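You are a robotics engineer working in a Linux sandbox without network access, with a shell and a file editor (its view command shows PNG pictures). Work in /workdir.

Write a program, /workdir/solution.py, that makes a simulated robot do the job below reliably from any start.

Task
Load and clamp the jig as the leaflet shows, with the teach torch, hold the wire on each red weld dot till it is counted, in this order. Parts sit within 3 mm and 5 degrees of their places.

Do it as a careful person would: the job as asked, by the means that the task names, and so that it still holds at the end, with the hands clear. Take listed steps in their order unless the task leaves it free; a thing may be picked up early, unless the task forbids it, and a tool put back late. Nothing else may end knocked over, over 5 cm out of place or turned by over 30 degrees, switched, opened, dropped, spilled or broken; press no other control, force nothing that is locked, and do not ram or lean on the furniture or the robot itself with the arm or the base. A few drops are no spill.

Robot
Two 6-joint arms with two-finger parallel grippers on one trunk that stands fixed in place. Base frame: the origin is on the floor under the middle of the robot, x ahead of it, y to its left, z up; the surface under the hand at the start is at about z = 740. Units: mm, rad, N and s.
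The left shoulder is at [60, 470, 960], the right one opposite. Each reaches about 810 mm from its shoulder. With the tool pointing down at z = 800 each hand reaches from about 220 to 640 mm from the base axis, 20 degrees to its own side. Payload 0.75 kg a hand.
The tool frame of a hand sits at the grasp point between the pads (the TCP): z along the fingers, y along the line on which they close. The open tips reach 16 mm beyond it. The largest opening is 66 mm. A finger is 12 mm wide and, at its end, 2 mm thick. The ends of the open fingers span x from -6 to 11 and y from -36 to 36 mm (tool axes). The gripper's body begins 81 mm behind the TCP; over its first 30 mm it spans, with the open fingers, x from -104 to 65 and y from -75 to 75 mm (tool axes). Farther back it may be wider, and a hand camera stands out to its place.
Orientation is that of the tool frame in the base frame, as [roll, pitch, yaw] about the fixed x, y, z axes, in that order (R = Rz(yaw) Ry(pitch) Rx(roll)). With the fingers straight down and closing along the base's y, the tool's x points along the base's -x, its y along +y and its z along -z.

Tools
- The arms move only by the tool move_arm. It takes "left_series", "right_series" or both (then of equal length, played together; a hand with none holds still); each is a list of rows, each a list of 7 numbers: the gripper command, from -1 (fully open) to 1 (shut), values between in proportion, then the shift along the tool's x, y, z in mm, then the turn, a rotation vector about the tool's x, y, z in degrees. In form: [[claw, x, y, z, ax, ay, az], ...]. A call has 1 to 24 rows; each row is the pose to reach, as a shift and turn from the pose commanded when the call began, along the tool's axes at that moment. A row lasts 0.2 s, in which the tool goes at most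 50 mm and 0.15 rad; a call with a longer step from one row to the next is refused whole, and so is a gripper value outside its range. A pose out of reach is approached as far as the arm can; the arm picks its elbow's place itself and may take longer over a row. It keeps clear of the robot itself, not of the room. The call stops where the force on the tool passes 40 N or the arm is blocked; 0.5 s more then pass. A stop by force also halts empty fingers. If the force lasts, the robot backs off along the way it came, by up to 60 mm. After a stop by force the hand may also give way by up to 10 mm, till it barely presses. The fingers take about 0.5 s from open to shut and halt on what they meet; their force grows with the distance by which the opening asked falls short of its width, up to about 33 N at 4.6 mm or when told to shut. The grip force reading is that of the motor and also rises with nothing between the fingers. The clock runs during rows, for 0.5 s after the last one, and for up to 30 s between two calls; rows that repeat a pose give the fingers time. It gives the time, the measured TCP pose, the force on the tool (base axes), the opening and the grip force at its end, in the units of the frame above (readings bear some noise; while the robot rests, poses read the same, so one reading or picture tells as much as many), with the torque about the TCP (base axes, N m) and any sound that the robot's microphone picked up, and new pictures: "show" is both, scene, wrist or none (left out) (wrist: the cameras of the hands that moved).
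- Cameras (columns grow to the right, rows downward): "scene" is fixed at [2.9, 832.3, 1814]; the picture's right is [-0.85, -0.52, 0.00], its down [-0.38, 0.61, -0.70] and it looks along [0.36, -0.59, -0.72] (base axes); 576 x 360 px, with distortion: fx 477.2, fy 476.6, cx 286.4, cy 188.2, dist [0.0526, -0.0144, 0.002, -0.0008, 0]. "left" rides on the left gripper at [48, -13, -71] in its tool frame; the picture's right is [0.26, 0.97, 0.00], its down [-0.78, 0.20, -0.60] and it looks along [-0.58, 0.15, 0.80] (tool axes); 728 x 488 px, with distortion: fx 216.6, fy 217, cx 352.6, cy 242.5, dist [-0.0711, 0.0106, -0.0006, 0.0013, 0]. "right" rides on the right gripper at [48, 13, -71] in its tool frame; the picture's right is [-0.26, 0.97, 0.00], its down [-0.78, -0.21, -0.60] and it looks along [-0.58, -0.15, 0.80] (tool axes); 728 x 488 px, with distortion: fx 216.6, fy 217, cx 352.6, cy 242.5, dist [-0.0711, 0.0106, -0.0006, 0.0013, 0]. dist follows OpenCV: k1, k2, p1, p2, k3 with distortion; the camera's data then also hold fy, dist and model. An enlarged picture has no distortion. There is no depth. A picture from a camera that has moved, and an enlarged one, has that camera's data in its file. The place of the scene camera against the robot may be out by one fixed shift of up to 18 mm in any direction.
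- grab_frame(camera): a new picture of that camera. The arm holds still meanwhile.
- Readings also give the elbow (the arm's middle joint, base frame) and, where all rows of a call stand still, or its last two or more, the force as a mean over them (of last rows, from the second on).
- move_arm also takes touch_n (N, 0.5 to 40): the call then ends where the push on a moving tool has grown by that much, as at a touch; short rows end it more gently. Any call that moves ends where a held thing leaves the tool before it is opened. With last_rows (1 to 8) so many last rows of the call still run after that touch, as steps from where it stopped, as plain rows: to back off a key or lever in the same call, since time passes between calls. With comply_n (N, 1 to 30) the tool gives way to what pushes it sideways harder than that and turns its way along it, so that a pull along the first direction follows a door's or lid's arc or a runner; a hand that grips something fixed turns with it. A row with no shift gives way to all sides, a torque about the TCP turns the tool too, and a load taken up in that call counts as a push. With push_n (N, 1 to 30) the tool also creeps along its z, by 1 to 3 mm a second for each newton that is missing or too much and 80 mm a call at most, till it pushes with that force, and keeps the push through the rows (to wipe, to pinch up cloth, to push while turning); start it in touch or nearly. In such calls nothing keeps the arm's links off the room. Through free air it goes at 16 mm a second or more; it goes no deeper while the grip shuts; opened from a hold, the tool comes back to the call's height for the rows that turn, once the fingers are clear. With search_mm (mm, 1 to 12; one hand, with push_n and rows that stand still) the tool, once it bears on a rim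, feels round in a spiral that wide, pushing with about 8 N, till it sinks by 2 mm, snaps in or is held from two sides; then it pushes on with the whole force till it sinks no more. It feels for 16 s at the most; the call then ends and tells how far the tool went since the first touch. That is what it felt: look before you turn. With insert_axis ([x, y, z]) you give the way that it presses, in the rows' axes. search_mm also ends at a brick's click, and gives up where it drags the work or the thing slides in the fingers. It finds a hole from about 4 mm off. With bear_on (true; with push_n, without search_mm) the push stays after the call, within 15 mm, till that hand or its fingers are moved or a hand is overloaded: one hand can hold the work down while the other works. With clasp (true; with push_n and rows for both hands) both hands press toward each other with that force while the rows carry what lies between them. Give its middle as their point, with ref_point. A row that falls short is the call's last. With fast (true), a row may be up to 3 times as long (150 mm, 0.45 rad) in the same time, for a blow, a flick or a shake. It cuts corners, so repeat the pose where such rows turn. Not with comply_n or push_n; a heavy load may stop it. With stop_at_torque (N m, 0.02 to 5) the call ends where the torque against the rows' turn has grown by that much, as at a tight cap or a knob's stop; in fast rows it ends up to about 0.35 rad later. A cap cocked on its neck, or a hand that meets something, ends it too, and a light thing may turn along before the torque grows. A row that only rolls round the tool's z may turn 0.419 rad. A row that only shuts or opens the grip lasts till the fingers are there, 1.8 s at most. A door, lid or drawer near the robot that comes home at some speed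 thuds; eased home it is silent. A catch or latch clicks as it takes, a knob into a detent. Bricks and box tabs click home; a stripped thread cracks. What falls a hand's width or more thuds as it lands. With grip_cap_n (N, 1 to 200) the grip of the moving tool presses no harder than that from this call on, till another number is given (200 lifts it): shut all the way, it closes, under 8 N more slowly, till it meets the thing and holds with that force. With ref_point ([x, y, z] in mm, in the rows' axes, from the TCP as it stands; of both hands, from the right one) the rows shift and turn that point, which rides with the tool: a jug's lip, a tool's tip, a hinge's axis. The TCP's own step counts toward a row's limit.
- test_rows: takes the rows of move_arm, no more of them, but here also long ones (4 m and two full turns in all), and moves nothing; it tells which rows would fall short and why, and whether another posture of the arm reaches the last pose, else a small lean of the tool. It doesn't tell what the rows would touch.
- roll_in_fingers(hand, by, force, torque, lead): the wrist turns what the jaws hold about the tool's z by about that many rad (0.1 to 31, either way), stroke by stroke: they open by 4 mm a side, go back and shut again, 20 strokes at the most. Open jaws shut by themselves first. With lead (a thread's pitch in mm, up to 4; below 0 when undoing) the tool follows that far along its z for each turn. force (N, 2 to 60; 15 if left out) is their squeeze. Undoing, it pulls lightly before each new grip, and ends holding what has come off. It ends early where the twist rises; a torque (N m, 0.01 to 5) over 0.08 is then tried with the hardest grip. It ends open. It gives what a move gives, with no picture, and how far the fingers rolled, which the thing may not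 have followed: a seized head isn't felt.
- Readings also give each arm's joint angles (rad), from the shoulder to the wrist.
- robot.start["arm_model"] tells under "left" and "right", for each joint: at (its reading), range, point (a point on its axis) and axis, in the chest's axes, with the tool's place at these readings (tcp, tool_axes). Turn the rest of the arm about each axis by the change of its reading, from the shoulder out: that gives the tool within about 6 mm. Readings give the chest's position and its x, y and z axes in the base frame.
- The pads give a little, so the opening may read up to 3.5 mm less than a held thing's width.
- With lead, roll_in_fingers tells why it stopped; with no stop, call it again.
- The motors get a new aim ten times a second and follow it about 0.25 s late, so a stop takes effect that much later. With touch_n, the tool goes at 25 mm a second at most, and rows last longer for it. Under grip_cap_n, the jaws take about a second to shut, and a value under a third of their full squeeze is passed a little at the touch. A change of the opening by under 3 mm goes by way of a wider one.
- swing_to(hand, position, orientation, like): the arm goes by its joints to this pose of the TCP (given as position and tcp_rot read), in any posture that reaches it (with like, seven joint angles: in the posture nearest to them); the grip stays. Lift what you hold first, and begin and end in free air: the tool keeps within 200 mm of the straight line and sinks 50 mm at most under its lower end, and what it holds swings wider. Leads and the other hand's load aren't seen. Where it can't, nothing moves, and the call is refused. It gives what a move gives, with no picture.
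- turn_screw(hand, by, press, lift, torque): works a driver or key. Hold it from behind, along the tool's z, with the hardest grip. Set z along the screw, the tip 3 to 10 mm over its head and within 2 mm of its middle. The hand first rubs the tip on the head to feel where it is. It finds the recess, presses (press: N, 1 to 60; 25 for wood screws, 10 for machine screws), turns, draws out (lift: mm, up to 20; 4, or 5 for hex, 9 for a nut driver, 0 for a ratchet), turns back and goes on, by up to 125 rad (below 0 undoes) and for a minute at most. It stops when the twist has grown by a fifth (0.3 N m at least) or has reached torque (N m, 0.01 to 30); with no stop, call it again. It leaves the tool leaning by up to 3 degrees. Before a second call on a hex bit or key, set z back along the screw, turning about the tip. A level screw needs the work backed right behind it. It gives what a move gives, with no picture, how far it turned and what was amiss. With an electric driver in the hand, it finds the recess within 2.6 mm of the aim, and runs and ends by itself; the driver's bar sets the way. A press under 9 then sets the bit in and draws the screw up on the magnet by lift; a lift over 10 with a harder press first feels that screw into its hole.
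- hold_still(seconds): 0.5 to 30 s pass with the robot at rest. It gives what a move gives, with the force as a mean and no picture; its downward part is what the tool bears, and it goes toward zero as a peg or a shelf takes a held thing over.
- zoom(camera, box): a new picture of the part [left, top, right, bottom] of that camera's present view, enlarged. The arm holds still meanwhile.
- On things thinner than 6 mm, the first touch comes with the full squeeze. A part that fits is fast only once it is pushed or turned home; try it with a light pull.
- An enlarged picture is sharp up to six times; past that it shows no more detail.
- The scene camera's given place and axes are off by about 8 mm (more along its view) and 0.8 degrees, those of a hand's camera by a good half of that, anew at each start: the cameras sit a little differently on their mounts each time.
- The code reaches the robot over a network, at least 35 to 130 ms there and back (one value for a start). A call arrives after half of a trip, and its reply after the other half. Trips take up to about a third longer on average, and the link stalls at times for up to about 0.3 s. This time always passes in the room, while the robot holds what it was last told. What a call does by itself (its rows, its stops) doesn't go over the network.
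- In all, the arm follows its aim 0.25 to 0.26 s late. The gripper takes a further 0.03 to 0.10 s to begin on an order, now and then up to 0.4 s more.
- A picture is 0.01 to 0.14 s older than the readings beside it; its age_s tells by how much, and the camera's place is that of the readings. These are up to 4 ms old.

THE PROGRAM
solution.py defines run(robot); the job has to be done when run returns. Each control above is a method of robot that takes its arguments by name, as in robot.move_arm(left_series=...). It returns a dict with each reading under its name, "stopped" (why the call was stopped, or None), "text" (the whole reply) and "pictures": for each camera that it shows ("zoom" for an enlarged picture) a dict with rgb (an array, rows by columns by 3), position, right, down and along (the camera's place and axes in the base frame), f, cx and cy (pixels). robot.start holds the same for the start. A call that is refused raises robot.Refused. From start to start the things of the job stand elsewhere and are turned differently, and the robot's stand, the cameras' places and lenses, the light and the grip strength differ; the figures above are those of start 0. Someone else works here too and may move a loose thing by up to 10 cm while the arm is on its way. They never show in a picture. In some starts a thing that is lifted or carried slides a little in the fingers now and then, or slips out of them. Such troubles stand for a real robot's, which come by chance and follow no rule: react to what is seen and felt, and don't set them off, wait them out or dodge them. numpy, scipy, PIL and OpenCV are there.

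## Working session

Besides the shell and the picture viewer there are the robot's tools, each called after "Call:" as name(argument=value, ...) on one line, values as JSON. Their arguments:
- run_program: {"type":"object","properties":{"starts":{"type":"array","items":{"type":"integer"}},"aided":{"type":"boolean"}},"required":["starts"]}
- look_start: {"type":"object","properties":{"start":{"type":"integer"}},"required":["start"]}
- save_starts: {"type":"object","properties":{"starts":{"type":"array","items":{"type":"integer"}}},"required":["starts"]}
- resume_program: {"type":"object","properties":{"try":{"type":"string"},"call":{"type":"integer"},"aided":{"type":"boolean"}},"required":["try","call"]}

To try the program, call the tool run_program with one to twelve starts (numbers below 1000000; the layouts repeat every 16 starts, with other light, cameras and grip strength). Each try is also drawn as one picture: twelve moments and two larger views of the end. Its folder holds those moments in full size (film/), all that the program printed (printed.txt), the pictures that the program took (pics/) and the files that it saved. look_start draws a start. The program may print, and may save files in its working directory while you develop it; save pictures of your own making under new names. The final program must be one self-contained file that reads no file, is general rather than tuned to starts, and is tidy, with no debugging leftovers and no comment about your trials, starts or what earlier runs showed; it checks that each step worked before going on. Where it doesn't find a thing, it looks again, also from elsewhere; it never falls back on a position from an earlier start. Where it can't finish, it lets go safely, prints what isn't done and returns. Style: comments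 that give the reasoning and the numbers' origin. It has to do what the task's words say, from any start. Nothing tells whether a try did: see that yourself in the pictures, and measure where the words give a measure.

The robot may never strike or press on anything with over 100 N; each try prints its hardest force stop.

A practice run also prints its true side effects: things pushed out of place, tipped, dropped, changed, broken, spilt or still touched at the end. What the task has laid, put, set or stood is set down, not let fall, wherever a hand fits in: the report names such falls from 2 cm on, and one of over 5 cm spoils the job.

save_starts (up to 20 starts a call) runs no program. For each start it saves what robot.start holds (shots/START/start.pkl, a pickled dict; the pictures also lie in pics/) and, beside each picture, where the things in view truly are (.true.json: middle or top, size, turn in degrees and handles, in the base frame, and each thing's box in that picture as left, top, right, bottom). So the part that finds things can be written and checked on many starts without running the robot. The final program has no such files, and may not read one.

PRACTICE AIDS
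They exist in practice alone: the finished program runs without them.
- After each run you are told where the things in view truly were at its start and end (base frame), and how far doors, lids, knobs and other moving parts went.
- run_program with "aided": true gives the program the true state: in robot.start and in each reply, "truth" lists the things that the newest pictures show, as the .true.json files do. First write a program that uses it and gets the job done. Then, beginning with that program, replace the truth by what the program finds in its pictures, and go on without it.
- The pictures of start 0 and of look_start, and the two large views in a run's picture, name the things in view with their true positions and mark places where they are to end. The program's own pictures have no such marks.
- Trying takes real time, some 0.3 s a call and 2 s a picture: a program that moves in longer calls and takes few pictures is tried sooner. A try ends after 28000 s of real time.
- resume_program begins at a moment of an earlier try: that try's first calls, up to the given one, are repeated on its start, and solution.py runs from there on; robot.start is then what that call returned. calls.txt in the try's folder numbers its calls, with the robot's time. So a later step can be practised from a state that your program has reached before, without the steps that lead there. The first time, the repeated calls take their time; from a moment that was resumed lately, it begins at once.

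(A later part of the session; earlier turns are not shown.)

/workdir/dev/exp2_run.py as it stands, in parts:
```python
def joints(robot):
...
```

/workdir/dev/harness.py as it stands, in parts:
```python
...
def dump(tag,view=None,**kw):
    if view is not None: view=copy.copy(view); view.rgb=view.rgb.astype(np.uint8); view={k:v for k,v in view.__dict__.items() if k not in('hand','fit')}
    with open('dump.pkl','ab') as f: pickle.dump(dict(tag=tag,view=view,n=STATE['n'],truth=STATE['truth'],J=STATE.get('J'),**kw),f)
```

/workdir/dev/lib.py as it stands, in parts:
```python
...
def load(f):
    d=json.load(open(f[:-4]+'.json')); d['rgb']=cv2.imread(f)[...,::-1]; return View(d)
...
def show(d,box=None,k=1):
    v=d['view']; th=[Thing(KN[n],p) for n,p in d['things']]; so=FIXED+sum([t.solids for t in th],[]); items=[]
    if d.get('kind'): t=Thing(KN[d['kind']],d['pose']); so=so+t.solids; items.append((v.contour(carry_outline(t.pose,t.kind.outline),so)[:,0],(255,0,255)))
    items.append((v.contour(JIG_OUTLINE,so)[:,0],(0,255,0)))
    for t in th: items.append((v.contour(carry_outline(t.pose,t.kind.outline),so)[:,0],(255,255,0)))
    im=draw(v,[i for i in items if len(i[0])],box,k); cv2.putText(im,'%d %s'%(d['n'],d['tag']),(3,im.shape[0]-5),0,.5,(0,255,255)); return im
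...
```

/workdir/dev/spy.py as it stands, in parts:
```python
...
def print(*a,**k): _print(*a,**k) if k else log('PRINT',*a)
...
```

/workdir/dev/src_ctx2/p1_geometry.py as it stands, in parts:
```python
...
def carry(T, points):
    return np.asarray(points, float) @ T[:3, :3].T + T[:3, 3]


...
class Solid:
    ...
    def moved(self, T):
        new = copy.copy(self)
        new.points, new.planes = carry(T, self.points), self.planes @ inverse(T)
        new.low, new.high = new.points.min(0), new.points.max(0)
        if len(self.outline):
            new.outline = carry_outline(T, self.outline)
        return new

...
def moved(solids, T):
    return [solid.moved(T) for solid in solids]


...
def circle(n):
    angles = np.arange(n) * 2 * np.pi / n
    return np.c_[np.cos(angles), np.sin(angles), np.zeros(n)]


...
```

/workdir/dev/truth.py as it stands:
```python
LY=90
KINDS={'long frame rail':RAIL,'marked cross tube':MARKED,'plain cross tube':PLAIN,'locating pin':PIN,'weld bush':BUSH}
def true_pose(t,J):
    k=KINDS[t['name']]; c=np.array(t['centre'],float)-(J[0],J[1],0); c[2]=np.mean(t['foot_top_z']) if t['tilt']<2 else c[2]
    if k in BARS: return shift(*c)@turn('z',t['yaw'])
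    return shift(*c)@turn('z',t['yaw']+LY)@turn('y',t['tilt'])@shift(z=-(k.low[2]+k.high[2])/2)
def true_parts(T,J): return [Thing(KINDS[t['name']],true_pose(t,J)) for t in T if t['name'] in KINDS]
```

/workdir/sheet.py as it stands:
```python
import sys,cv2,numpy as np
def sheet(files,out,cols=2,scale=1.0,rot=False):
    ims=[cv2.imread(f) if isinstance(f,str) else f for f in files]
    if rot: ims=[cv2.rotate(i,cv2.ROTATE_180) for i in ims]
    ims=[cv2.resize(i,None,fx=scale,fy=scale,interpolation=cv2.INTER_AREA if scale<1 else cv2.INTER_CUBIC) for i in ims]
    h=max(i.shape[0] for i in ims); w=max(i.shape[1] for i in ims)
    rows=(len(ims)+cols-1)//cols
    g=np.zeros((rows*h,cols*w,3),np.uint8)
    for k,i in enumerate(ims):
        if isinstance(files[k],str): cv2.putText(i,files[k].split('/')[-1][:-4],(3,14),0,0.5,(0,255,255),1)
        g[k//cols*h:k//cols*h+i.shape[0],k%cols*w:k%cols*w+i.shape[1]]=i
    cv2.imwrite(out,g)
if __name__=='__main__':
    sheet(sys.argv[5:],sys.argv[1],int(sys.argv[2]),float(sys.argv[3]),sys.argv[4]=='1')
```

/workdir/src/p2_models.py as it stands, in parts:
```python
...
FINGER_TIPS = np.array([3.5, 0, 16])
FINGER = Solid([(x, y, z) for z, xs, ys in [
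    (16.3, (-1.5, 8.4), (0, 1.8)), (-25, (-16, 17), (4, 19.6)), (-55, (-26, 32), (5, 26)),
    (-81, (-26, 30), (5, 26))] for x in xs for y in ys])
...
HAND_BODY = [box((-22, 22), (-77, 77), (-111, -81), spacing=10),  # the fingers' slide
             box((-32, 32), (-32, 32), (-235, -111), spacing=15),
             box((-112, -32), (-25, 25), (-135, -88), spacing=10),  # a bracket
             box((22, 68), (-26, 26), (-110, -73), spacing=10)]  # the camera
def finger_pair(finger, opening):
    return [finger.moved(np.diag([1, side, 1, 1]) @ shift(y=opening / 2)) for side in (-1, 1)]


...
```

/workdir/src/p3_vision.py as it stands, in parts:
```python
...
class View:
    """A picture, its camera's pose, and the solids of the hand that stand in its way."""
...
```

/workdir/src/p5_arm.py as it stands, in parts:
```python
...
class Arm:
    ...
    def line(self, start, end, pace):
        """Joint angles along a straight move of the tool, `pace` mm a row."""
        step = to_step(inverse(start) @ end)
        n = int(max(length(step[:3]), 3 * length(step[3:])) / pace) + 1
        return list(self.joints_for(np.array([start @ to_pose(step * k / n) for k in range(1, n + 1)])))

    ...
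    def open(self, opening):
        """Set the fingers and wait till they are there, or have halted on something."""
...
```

```bash
cd /workdir && for s in 6 10; do echo ----$s; dev/lg 010_start$s | grep -v '^ ' | grep -v -E 'spot|AIDED' | cut -c1-140 | tail -32; done; for s in 9; do echo ----$s; dev/lg 010_start$s | grep -v '^ ' | cut -c1-250 | tail -32; done
```

```text
----6
43 lever (1, 1) cal(0.88 0.3) 104.4 0.81 [100.0, 100.0]
57 reach 9 [1 -3.4] [45 60 50 -54 36 86]
66 lever (1, 1) cal(0.91 0.1) 41.8 0.92 [36.5, 100.0]
79 !! move_arm stopped in row 14 (right hand): the force on the tool passed its limit at 40 N (the readings are from after the stop); the co
84 lever (1, 1) cal(0.83 0.6) 6.7 0.81 [-0.0, 100.0]
95 !! move_arm stopped in row 5 (right hand): the force on the tool passed its limit at 40 N (the readings are from after the stop); the com
100 lever (1, 1) cal(0.86 0.6) 3.7 1.00 [-0.0, 100.0]
114 !! move_arm stopped in row 4 (right hand): the force on the tool passed its limit at 40 N (the readings are from after the stop); the co
119 lever (1, 1) cal(0.89 0.2) 4.7 1.00 [-0.0, 100.0]
135 !! move_arm stopped in row 4 (right hand): the force on the tool passed its limit at 40 N (the readings are from after the stop); the co
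141 lever (1, 1) cal(0.84 0.2) 3.6 0.98 [-0.0, 100.0]
151 !! move_arm stopped in row 4 (right hand): the force on the tool passed its limit at 40 N (the readings are from after the stop); the co
158 lever (1, 1) cal(0.85 0.6) 6.8 0.79 [-0.0, 100.0]
176 reach 10 [3.3 4.6] [43 58 51 -44 30 -126]
176 PRINT Trying again: the right hand does not get to where it is sent.
182 lever (1, 1) cal(0.85 0.3) 4.1 1.00 [-0.0, 100.0]
194 !! move_arm stopped in row 5 (right hand): the force on the tool passed its limit at 40 N (the readings are from after the stop); the co
196 Traceback (most recent call last):
<run_path>.Trouble: a clamp does not shut

196 torch [[-1 0 -.1 5.4]
198 Traceback (most recent call last):
KeyError: 'handles'


----10
110 lever (1, -1) cal(0.76 1.0) 103.9 0.83 [100.0, 100.0]
120 !! move_arm stopped in row 9 (left hand): the force on the tool passed its limit at 40 N (the readings are from after the stop); the com
125 lever (1, -1) cal(0.81 0.4) 105.6 0.81 [99.9, 100.0]
137 !! move_arm stopped in row 9 (left hand): the force on the tool passed its limit at 40 N (the readings are from after the stop); the com
142 lever (1, -1) cal(0.78 0.4) 103.2 0.88 [100.0, 100.0]
159 reach 10 [.9 3.3] [-45 57 56 28 44 118]
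163 !! move_arm stopped in row 4 (left hand): the force on the tool passed its limit at 40 N (the readings are from after the stop); the com
168 lever (1, -1) cal(0.88 0.4) 17.8 1.00 [16.2, 100.0]
178 !! move_arm stopped in row 8 (left hand): the force on the tool passed its limit at 40 N (the readings are from after the stop); the com
184 lever (1, -1) cal(0.73 0.2) 20.5 1.00 [15.8, 100.0]
194 !! move_arm stopped in row 6 (left hand): the force on the tool passed its limit at 40 N (the readings are from after the stop); the com
199 lever (1, -1) cal(0.83 0.4) 21.5 0.87 [15.4, 100.0]
213 reach 10 [2.1 3] [-41 48 59 3 50 149]
216 !! move_arm stopped in row 6 (left hand): the force on the tool passed its limit at 40 N (the readings are from after the stop); the com
222 lever (1, -1) cal(0.80 0.6) 18.4 0.94 [14.3, 100.0]
234 !! move_arm stopped in row 6 (left hand): the force on the tool passed its limit at 40 N (the readings are from after the stop); the com
239 lever (1, -1) cal(0.85 0.2) 15.4 1.00 [13.1, 100.0]
251 !! move_arm stopped in row 6 (left hand): the force on the tool passed its limit at 40 N (the readings are from after the stop); the com
253 Traceback (most recent call last):
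<run_path>.Trouble: a clamp does not shut

253 Traceback (most recent call last):
<run_path>.Trouble: the torch cannot be brought to all dots


----9
61 MOVE rail [-162 12 752] tilt 179 r-0@0 -> [58 0 768] cost 7
67 spot right cal(0.86 1.3) zooms 2 ra[-160 7]T[1.3 -5.1 3.5] 96/0
67 examine cal(0.86 1.3) 0.65 moved 0.0 T[-.6 -.4 0] 179/0
67 PRINT Trying again: the rail is not where it was.
69 MOVE rail [-160 7 756] tilt 96 l-90@-45 -> [-165 90 870] cost 25
74 examine cal(0.69 3.5) 0.77 moved 8.0 T[.3 -3.4 -.3] 90/0
74 MOVE rail [-161 9 752] tilt 90 r-90@-45 -> [-165 90 870] cost 24
79 examine cal(0.70 1.8) 0.71 moved 1.2 T[.4 -4.1 .2] 90/0
80 tattr(o,n); new=lambda *a,**k:f(old,*a,**k)
Refused: row 12 steps farther than a row can; nothing moved

81 !! move_arm None right hand out of reach, approached as far as the arm can: row 4 (row 4: joint 6 at its end (1 is at the shoulder); short by 3.0 mm and 0.175 rad)
82 !! move_arm None right hand out of reach, approached as far as the arm can: row 1 (row 1: joint 6 at its end (1 is at the shoulder); short by 2.0 mm and 0.14 rad)
84 PRINT Trying again: a clamp's handle is not seen.
86 !! move_arm None right hand out of reach, approached as far as the arm can: row 1 (row 1: joint 6 at its end (1 is at the shoulder); short by 28.0 mm and 0.122 rad)
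87 !! move_arm None right hand out of reach, approached as far as the arm can: row 8 (row 8: the arm would meet the robot's body; short by 11.0 mm and 0.017 rad)
88 !! move_arm None right hand out of reach, approached as far as the arm can: row 1 (row 1: the arm would meet the robot's body; short by 32.0 mm and 0.07 rad)
89 !! move_arm None right hand out of reach, approached as far as the arm can: row 1 (row 1: the arm would meet the robot's body; short by 38.0 mm and 0.07 rad)
91 PRINT Trying again: a clamp's handle is not seen.
92 !! move_arm None right hand out of reach, approached as far as the arm can: row 1 (row 1: the arm would meet the robot's body; short by 50.0 mm and 0.122 rad)
93 !! move_arm None right hand out of reach, approached as far as the arm can: row 3 (row 3: joint 6 at its end (1 is at the shoulder); short by 8.0 mm and 0.052 rad)
95 PRINT Trying again: a clamp's handle is not seen.
95 etattr(o,n); new=lambda *a,**k:f(old,*a,**k)
Refused: row 1 steps farther than a row can; nothing moved

95 torch [[-1 0 -.2 7.3]
95 etattr(o,n); new=lambda *a,**k:f(old,*a,**k)
Refused: row 1 steps farther than a row can; nothing moved

96 !! move_arm None right hand out of reach, approached as far as the arm can: row 1 (row 1: joint 6 at its end (1 is at the shoulder); short by 28.0 mm and 0.105 rad)
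97 !! move_arm None right hand out of reach, approached as far as the arm can: row 11 (row 11: joint 2 at its end (1 is at the shoulder); short by 7.0 mm and 0.07 rad)
```

```bash
cd /workdir && export OMP_NUM_THREADS=1 OPENBLAS_NUM_THREADS=1 && cat >> dev/lib.py <<'EOF'
def index(run):
    """light index of a dump: entries without pixels, with file offsets"""
    p=f'/workdir/runs/{run}/index.pkl'
    if os.path.exists(p): return pickle.load(open(p,'rb'))
    out=[]
    with open(f'/workdir/runs/{run}/dump.pkl','rb') as f:
        while True:
            o=f.tell()
            try: x=pickle.load(f)
            except Exception: break
            x['off']=o; x['run']=run; x['i']=len(out)
            if x['view']: x['view']={k:v for k,v in x['view'].items() if k!='rgb'}
            out.append(x)
    pickle.dump(out,open(p,'wb')); return out
def get(e,pixels=True):
    x=dict(e)
    if pixels:
        with open(f'/workdir/runs/{e["run"]}/dump.pkl','rb') as f: f.seek(e['off']); x['view']=pickle.load(f)['view']
    v=View.__new__(View); v.__dict__.update(x['view'])
    if pixels: v.rgb=v.rgb.astype(np.float32)
    v.hand=moved(finger_pair(FINGER,x['gap'])+HAND_BODY[:1],x['tool']) if 'tool' in x else []; x['view']=v; return x
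def at(run,n): return get(min(index(run),key=lambda e:abs(e['n']-n)))
EOF
python3 - <<'EOF'
import sys; sys.path.insert(0,'/workdir/dev'); from lib import *
for s in (0,1,2,9,13,14,6,10):
    I=index(f'010_start{s}'); import collections; print(s,len(I),dict(collections.Counter(e['tag'] for e in I)))
I=index('010_start0'); print([(e['n'],e['tag']) for e in I if 55<e['n']<66])
ims=[show(at('010_start0',59)),show(at('010_start0',60)),show(at('010_start13',127)),show(at('010_start13',124))]
sheet(ims,'/workdir/v/a.png',2,1)
EOF
```

```text
0 159 {'zoom': 117, 'look_at': 13, 'examine': 20, 'shut_clamp': 8, 'torch_test': 1}
1 64 {'look_at': 28, 'zoom': 36}
2 322 {'zoom': 231, 'look_at': 82, 'shut_clamp': 8, 'torch_test': 1}
9 38 {'zoom': 24, 'look_at': 9, 'examine': 4, 'check_grip': 1}
13 857 {'zoom': 692, 'look_at': 116, 'examine': 19, 'check_grip': 21, 'shut_clamp': 8, 'torch_test': 1}
14 52 {'look_at': 14, 'zoom': 38}
6 45 {'zoom': 22, 'look_at': 14, 'shut_clamp': 8, 'torch_test': 1}
10 101 {'zoom': 72, 'look_at': 21, 'shut_clamp': 8}
[(56, 'zoom'), (59, 'examine'), (60, 'zoom'), (61, 'zoom'), (62, 'zoom'), (63, 'zoom'), (65, 'examine')]
```

View /workdir/v/a.png

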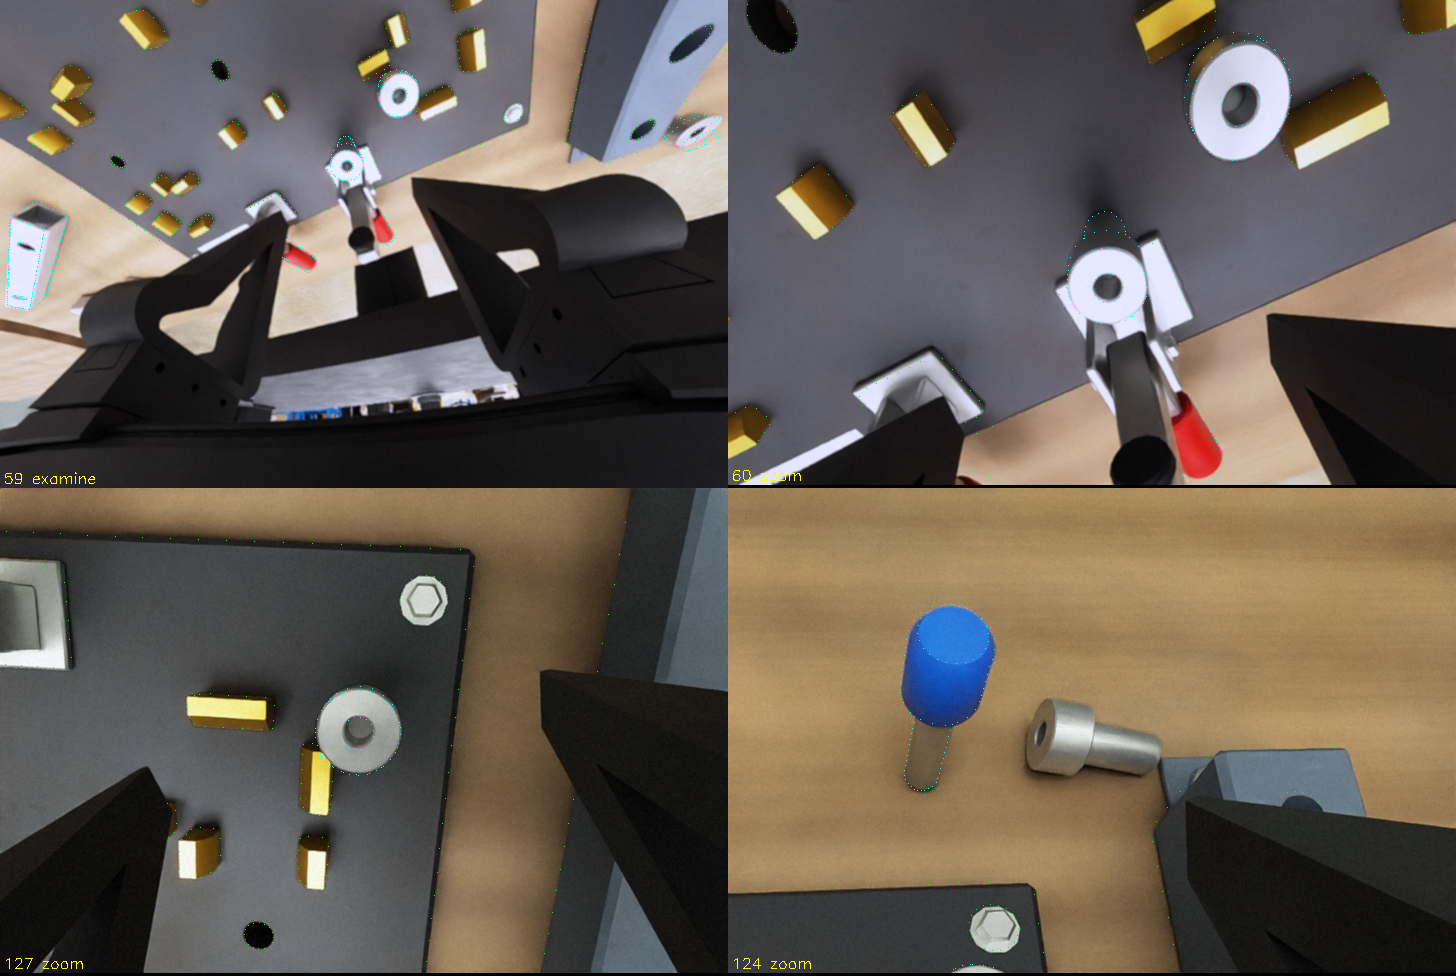

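```bash
cd /workdir && export OMP_NUM_THREADS=1 OPENBLAS_NUM_THREADS=1 && python3 - <<'EOF'
import sys; sys.path.insert(0,'/workdir/dev'); from lib import *
ims=[]
for s,k in ((0,2),(1,2),(2,4),(10,2),(14,2),(9,2)):
    I=[e for e in index(f'010_start{s}') if e['tag']=='look_at']; d=get(I[k]); ims.append(np.ascontiguousarray(d['view'].rgb[...,::-1].astype(np.uint8))[:400])
sheet(ims,'/workdir/v/a.png',2,1)
EOF
```

```text
(no output)
```

View /workdir/v/a.png

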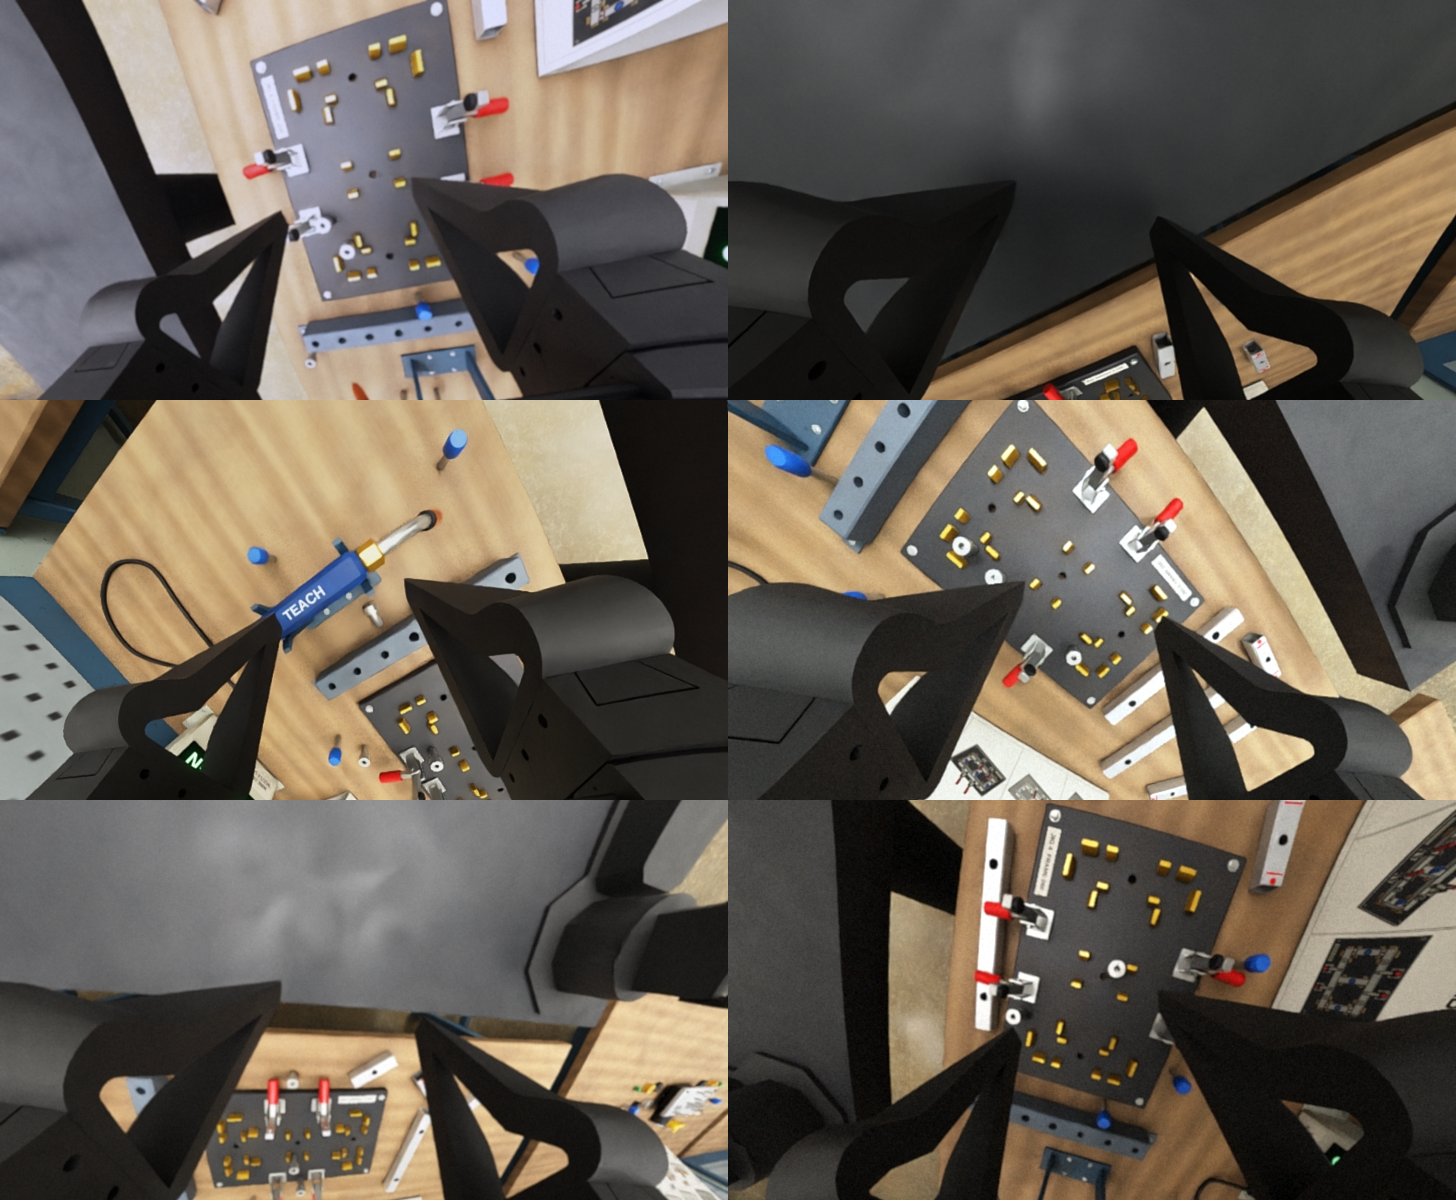

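```bash
cd /workdir && export OMP_NUM_THREADS=1 OPENBLAS_NUM_THREADS=1 && python3 - <<'EOF'
import sys; sys.path.insert(0,'/workdir/dev'); from lib import *
ims=[]
for s in (1,2,10,9):
    d=get(index(f'010_start{s}')[0]); ims.append(np.ascontiguousarray(d['view'].rgb[...,::-1].astype(np.uint8))); print(d['view'].focal, d['view'].eye)
sheet(ims,'/workdir/v/a.png',2,1.2)
EOF
```

```text
[216.6 217. ] [ 492.92 -177.81 1028.78]
[883.6 883.6] [-311.7  722.5 1380.4]
[926.2 926.2] [-394.   719.1 1380.3]
[772.3 772.3] [-375.3 -644.6 1407.3]
```

View /workdir/v/a.png

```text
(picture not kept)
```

```bash
cd /workdir && export OMP_NUM_THREADS=1 OPENBLAS_NUM_THREADS=1
grep -E '^\[(39[0-9]|40[0-5]|137[4-9]|138[0-2]) ' runs/010_start13/log.txt | cut -c1-260; python3 - <<'EOF'
import sys; sys.path.insert(0,'/workdir/dev'); from lib import *
np.set_printoptions(precision=1)
def tr(run,a,b):
    print(run)
    for nm,n,aim0,q0,aims,q,held,F,pose in pickle.load(open(f'runs/{run}/joints.pkl','rb')):
        if a<=n<=b: print(n,nm[0],'aim',aims[-1],'q-aim',q-aims[-1],'F',np.array(F),'tip',carry(pose,FINGER_TIPS))
tr('010_start13',386,402); tr('010_start13',1392,1400); tr('010_start10',113,121)
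EOF
```

```text
[399 2424]   reach 10 [7.29 9.28] [ 76.  48.  70. -31.  77. -49.]
[399 2424] PRINT Trying again: the right hand does not get to where it is sent.
[405 2449]  spot right cal(0.89 0.5) zooms 1 pi[-159. -188.]T[0.09 0.67 0.02] 80/83
[405 2449] MOVE pin [-159. -188.  750.] tilt 80 l+55 -> [  0. 118. 784.] cost 5
[1382 10646]   reach 10 [ 7.03 -9.56] [-44.  56.  55.  46.  30. -74.]
[1382 10646] PRINT Trying again: the left hand does not get to where it is sent.
010_start13
386 r aim [ 75.8  45.3  70.4 -30.5  78.9 -51.3] q-aim [ 0.1  1.4 -1.1  0.4  0.9 -0.6] F [ -6.6 -19.8   2.7] tip [-193.1  -90.7  811.6]
387 r aim [ 76.1  46.2  70.6 -31.1  77.1 -50. ] q-aim [-0.2  1.  -1.4  0.5  0.8 -0.5] F [1.7 5.5 5.3] tip [-191.3  -84.2  806.2]
388 r aim [ 76.1  46.2  70.6 -31.1  77.1 -50. ] q-aim [-0.1  1.  -1.2  0.5  0.7 -0.5] F [0.6 4.6 4.5] tip [-191.3  -84.4  805.9]
390 r aim [ 76.1  47.5  70.1 -31.   76.7 -49.7] q-aim [-0.1  0.2 -0.7  0.4  0.2 -0.2] F [ -2.  -11.3   6.9] tip [-191.2  -83.3  800.2]
391 r aim [ 76.1  47.5  70.1 -31.   77.2 -49.7] q-aim [-0.1  0.2 -0.8  0.4  0.2  0.1] F [ -3.5 -17.1   5.3] tip [-191.8  -84.6  800.7]
392 r aim [ 76.1  47.5  70.1 -31.   77.2 -50.4] q-aim [-0.1  0.2 -0.8  0.4  0.3  0.8] F [2.3 8.9 5.9] tip [-191.8  -84.7  801. ]
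393 r aim [ 76.1  47.5  70.1 -31.   77.2 -50.4] q-aim [-0.1  0.2 -0.6  0.3  0.1  0.8] F [2.2 8.  6.3] tip [-191.8  -84.7  800.9]
394 r aim [ 76.1  47.5  70.1 -31.   77.2 -50.4] q-aim [-0.1  0.2 -0.7  0.3  0.1  0.8] F [0.6 2.  6.2] tip [-191.7  -84.5  800.7]
395 r aim [ 76.1  47.5  70.1 -31.   77.2 -50.4] q-aim [-0.1  0.2 -0.6  0.3 -0.1  0.9] F [ 4.6 22.   7.2] tip [-191.6  -84.2  800.2]
396 r aim [ 76.1  47.5  70.1 -31.   77.2 -50.4] q-aim [-0.1  0.2 -0.6  0.3 -0.1  0.8] F [ 3.3 11.8  6.3] tip [-191.6  -84.2  800.3]
397 r aim [ 76.1  47.5  70.1 -31.   77.2 -50.4] q-aim [-0.1  0.2 -0.6  0.3 -0.1  0.8] F [ 3.7 11.8  5.8] tip [-191.6  -84.2  800.3]
398 r aim [ 76.1  47.5  70.1 -31.   77.2 -50.4] q-aim [-0.1  0.1 -0.5  0.3 -0.1  0.8] F [0.7 3.4 5.6] tip [-191.6  -84.3  800.4]
399 r aim [ 76.1  47.5  70.1 -31.   77.2 -50.4] q-aim [-0.1  0.1 -0.4  0.4 -0.4  1. ] F [ 3.4 17.   5.8] tip [-191.8  -84.2  800. ]
400 r aim [ 76.1  47.9  69.8 -31.   75.1 -48. ] q-aim [-0.2 -0.4  0.2  0.4  0.2 -1.8] F [ 4.6 10.7 10.7] tip [-190.6  -80.3  797.9]
401 r aim [ 76.1  47.9  69.8 -31.   75.1 -48. ] q-aim [-0.2 -0.3  0.1  0.4  0.2 -1.8] F [ 1.3 -2.3  9.7] tip [-190.5  -80.2  798. ]
402 r aim [ 75.7  39.5  69.1 -30.1  80.2 -53.4] q-aim [ 0.1  2.7  0.4 -0.   0.   0.3] F [-1.2 -3.2 -8.8] tip [-190.8  -83.5  848.9]
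010_start13
1393 l aim [-43.6  55.7  47.   25.3  38.4 129.6] q-aim [-0.  -1.2  4.8  4.1 -3.3 -6.4] F [-12.4  13.    3.7] tip [130.8 -39.6 853.3]
1394 l aim [-43.6  55.7  47.   25.3  38.4 129.6] q-aim [-0.  -1.2  4.8  4.  -3.3 -6.3] F [-12.3  12.7   3.5] tip [130.8 -39.8 853.3]
1395 l aim [-43.6  55.7  47.   25.3  38.4 129.6] q-aim [-0.1 -1.   4.6  3.8 -3.3 -5.9] F [-16.3  16.9   1.9] tip [130.4 -40.8 852.4]
1396 l aim [-43.4  57.7  47.6  28.1  38.4 127.9] q-aim [-0.4 -0.9  4.2  3.9 -3.3 -6.6] F [-12.9  12.9   3.4] tip [130.8 -34.4 828.7]
1397 l aim [-43.4  57.7  47.6  26.5  38.4 127.9] q-aim [-0.3 -0.7  4.   4.  -3.  -6.2] F [-19.   19.1   3.1] tip [128.8 -34.9 825.4]
1398 l aim [-43.4  55.7  47.6  26.5  36.5 127.9] q-aim [-0.4  1.2  4.4  5.1 -3.5 -7.1] F [ 16.4 -17.6  -5.8] tip [130.8 -40.7 828.5]
1399 l aim [-43.4  55.7  47.6  26.5  36.7 127.9] q-aim [-0.4  1.2  4.8  5.2 -3.5 -7.1] F [ 3.  -2.8 -6.5] tip [129.7 -38.9 826. ]
1400 l aim [-43.4  55.7  47.6  26.5  36.7 127.8] q-aim [-0.3  1.2  4.4  4.3 -3.3 -6.3] F [ 0.  -0.6 -5.8] tip [130.2 -39.3 827. ]
010_start10
113 l aim [-44.6  53.3  53.2  25.4  49.  121.1] q-aim [-0.1  0.6  0.5 -0.2  0.6 -0. ] F [-17.6  18.5   1.9] tip [152.  -42.2 815.2]
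114 l aim [-44.6  53.3  53.2  25.4  49.  121.1] q-aim [-0.1  0.6  0.4 -0.1  0.7 -0.1] F [-14.2  14.5   3.6] tip [152.2 -42.3 815.3]
115 l aim [-44.6  53.3  53.2  25.4  49.  121.1] q-aim [-0.2  0.7  0.2  0.2  0.5 -0.5] F [-2.2  2.5  4. ] tip [152.7 -43.3 815.3]
116 l aim [-44.6  54.9  55.1  26.2  46.7 120.1] q-aim [-0.2  0.5 -0.1 -0.   0.1 -0.4] F [ 3.9 -4.2  5.5] tip [150.2 -43.1 793.2]
117 l aim [-44.6  57.3  54.2  27.3  44.7 118.7] q-aim [-0.2  0.5  0.7  0.   0.3 -0.4] F [-15.1  14.2   5.3] tip [150.8 -42.2 770.1]
118 l aim [-44.6  57.3  54.2  27.3  44.7 118.7] q-aim [-0.2  0.7  0.2 -0.   0.7 -0.3] F [-19.1  19.5   5.2] tip [151.  -42.4 770. ]
119 l aim [-44.6  57.3  54.2  27.3  44.7 118.7] q-aim [-0.2  0.7  0.2 -0.   0.7 -0.3] F [-19.   18.8   3.5] tip [151.  -42.4 770. ]
120 l aim [-48.9  41.7  69.5  30.6  45.9 113. ] q-aim [  4.2  16.2 -15.5  -4.1   0.2   6.8] F [-12.7  13.4  -2.7] tip [151.1 -42.1 772.6]
121 l aim [-44.7  57.9  54.   26.6  46.2 119.8] q-aim [ 0.   0.1 -0.2 -0.4  0.3  0.3] F [ 0.  -0.7  1.2] tip [150.3 -42.1 772.1]
```

```bash
cd /workdir && export OMP_NUM_THREADS=1 OPENBLAS_NUM_THREADS=1 && python3 - <<'EOF'
import sys; sys.path.insert(0,'/workdir/dev'); from lib import *
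np.set_printoptions(precision=1)
im=np.full((720,1400,3),255,np.uint8)
for c,(run,side) in enumerate((('010_start13','left'),('010_start13','right'),('010_start2','right'))):
    Jn=[j for j in pickle.load(open(f'runs/{run}/joints.pkl','rb')) if j[0]==side]
    D=np.array([j[5]-j[4][-1] for j in Jn]); x=np.arange(len(D))*450/len(D)+466*c
    for k in range(6):
        cv2.line(im,(466*c,60+120*k),(466*c+450,60+120*k),(200,200,200))
        for xx,d in zip(x,D[:,k]): cv2.circle(im,(int(xx),int(60+120*k-np.clip(d,-7,7)*12)),1,(200*(k%2),0,200*(1-k%2)),-1)
    for i in range(0,len(D),40): cv2.putText(im,str(Jn[i][1]),(int(x[i]),715),0,.35,(0,0,0))
cv2.imwrite('v/a.png',im)
EOF
sed -n '1,8p;120,124p' runs/010_start13/calls.txt | cut -c1-250
```

```text
1 0.9 s swing_to
2 5.5 s move_arm
3 6.3 s swing_to
4 11.2 s move_arm
5 11.3 s grab_frame
6 11.4 s zoom
7 17.0 s move_arm
8 20.6 s move_arm
120 524.5 s move_arm
121 529.9 s move_arm
122 530.7 s move_arm
123 531.0 s zoom
124 533.5 s zoom
```

View /workdir/v/a.png

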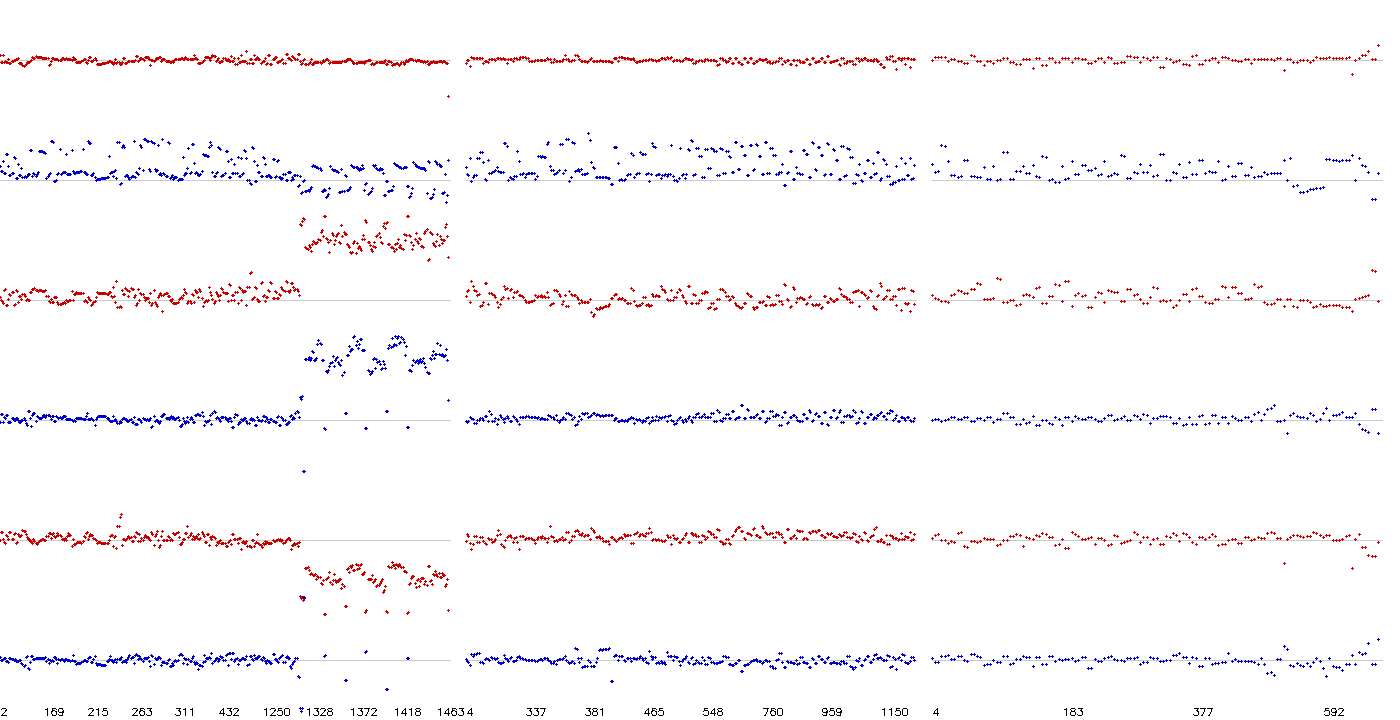

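```bash
cd /workdir && export OMP_NUM_THREADS=1 OPENBLAS_NUM_THREADS=1 && cat >> dev/lib.py <<'EOF'
def tr(run,a,b):
    with np.printoptions(precision=1):
        for nm,n,aim0,q0,aims,q,held,F,pose in pickle.load(open(f'/workdir/runs/{run}/joints.pkl','rb')):
            if a<=n<=b: print(' '.join(str((n,nm[0],'aim',str(aims[-1]),'q-aim',str(q-aims[-1]),'F',str(np.array(F).round()),'tip',str(carry(pose,FINGER_TIPS)))).replace("'",'').replace(',','').split())[1:-1])
EOF
grep -E '^\[(13[0-3][0-9]) ' runs/010_start13/log.txt | grep -v spot| cut -c1-260; python3 - <<'EOF'
import sys; sys.path.insert(0,'/workdir/dev'); from lib import *
Jn=[j for j in pickle.load(open(f'runs/010_start13/joints.pkl','rb')) if j[0]=='left']
n=next(j[1] for j in Jn if j[5][2]-j[4][-1][2]>3); tr('010_start13',n-3,n+2); tr('010_start13',380,386)
ims=[show(at('010_start13',388)),show(at('010_start13',389))]
sheet(ims,'/workdir/v/a.png',2,1)
EOF
```

```text
[1303 10500] Traceback (most recent call last):
[1307 10514] lever (1, -1) cal(0.82 0.1) 103.3 0.93 [100.0, 100.0]
[1319 10534]   !! move_arm None left hand out of reach, approached as far as the arm can: row 1 (row 1: the arm can't take that pose from this posture; short by 0.0 mm and 0.052 rad)
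[1326 10549] lever (1, -1) cal(0.78 0.2) 48.5 0.94 [100.0, 42.1]
1317 l aim [-48.3 55.8 52.9 45.1 40.7 -85.3] q-aim [ 0. 0.4 0.9 0.7 -0.3 0.1] F [-3. 3. 6.] tip [105.1 -42.7 828.8]
1318 l aim [-46.3 53.9 54.8 15.6 43.5 -42.9] q-aim [ 0.5 -0.6 0.7 0.7 -0.6 -1.4] F [-14. 17. 9.] tip [ 66.8 -42.9 812. ]
1319 l aim [-46.3 53.9 54.8 15.6 43.5 -42.9] q-aim [ 0.5 -0.5 0.4 0.2 -0.2 -1.4] F [-6. 6. -0.] tip [ 65.9 -43.6 811.8]
1320 l aim [-46.3 47.1 49.6 13.3 52.6 -41. ] q-aim [-0.1 0.3 6.3 1.8 -4.7 -4.1] F [-2. 2. -9.] tip [ 58.5 -43.1 868.1]
1321 l aim [-45.7 48.5 48.4 13.3 54. -41. ] q-aim [-0.3 -1.1 6.2 1.7 -4.9 -4.3] F [-14. 12. -3.] tip [ 63.5 -40. 874.8]
1322 l aim [-45.7 48.5 48.4 13.3 54. -41. ] q-aim [-0.3 -1.1 6.5 1.9 -4.8 -4. ] F [-12. 10. -4.] tip [ 63.6 -37.8 872.5]
380 r aim [ 35. 59. 50. -10.6 35.8 -153.6] q-aim [-0.1 0.5 -0.2 0.6 0.5 -0.6] F [3. 1. 5.] tip [ 164.8 -148.7 786.1]
381 r aim [ 35. 59.2 50. -10.6 35.8 -153.6] q-aim [-0.2 0.5 -0.2 0.5 0.3 -0.5] F [7. 4. 4.] tip [ 164.8 -148.6 785. ]
382 r aim [ 35. 59.2 50. -10.6 35.8 -153.6] q-aim [-0.2 0.5 -0.2 0.5 0.3 -0.6] F [-8. -6. 5.] tip [ 164.7 -148.7 784.6]
383 r aim [ 35. 59.2 50. -10.6 35.8 -153.6] q-aim [-0.2 0.5 -0.2 0.5 0.4 -0.6] F [-8. -6. 6.] tip [ 164.8 -148.7 784.6]
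384 r aim [ 35. 52.6 48.4 -8.8 40.9 -156.4] q-aim [-0.1 3.9 -0.2 0.2 0.4 -0. ] F [-3. -1. -9.] tip [ 164.1 -147.4 823.5]
385 r aim [ 34.6 52. 48.9 -8.7 40.6 -155.6] q-aim [ 0.1 3.3 0.1 0.3 0.1 -0.2] F [ 9. 6. -7.] tip [ 166.2 -149.2 832.6]
386 r aim [ 75.8 45.3 70.4 -30.5 78.9 -51.3] q-aim [ 0.1 1.4 -1.1 0.4 0.9 -0.6] F [ -7. -20. 3.] tip [-193.1 -90.7 811.6]
```

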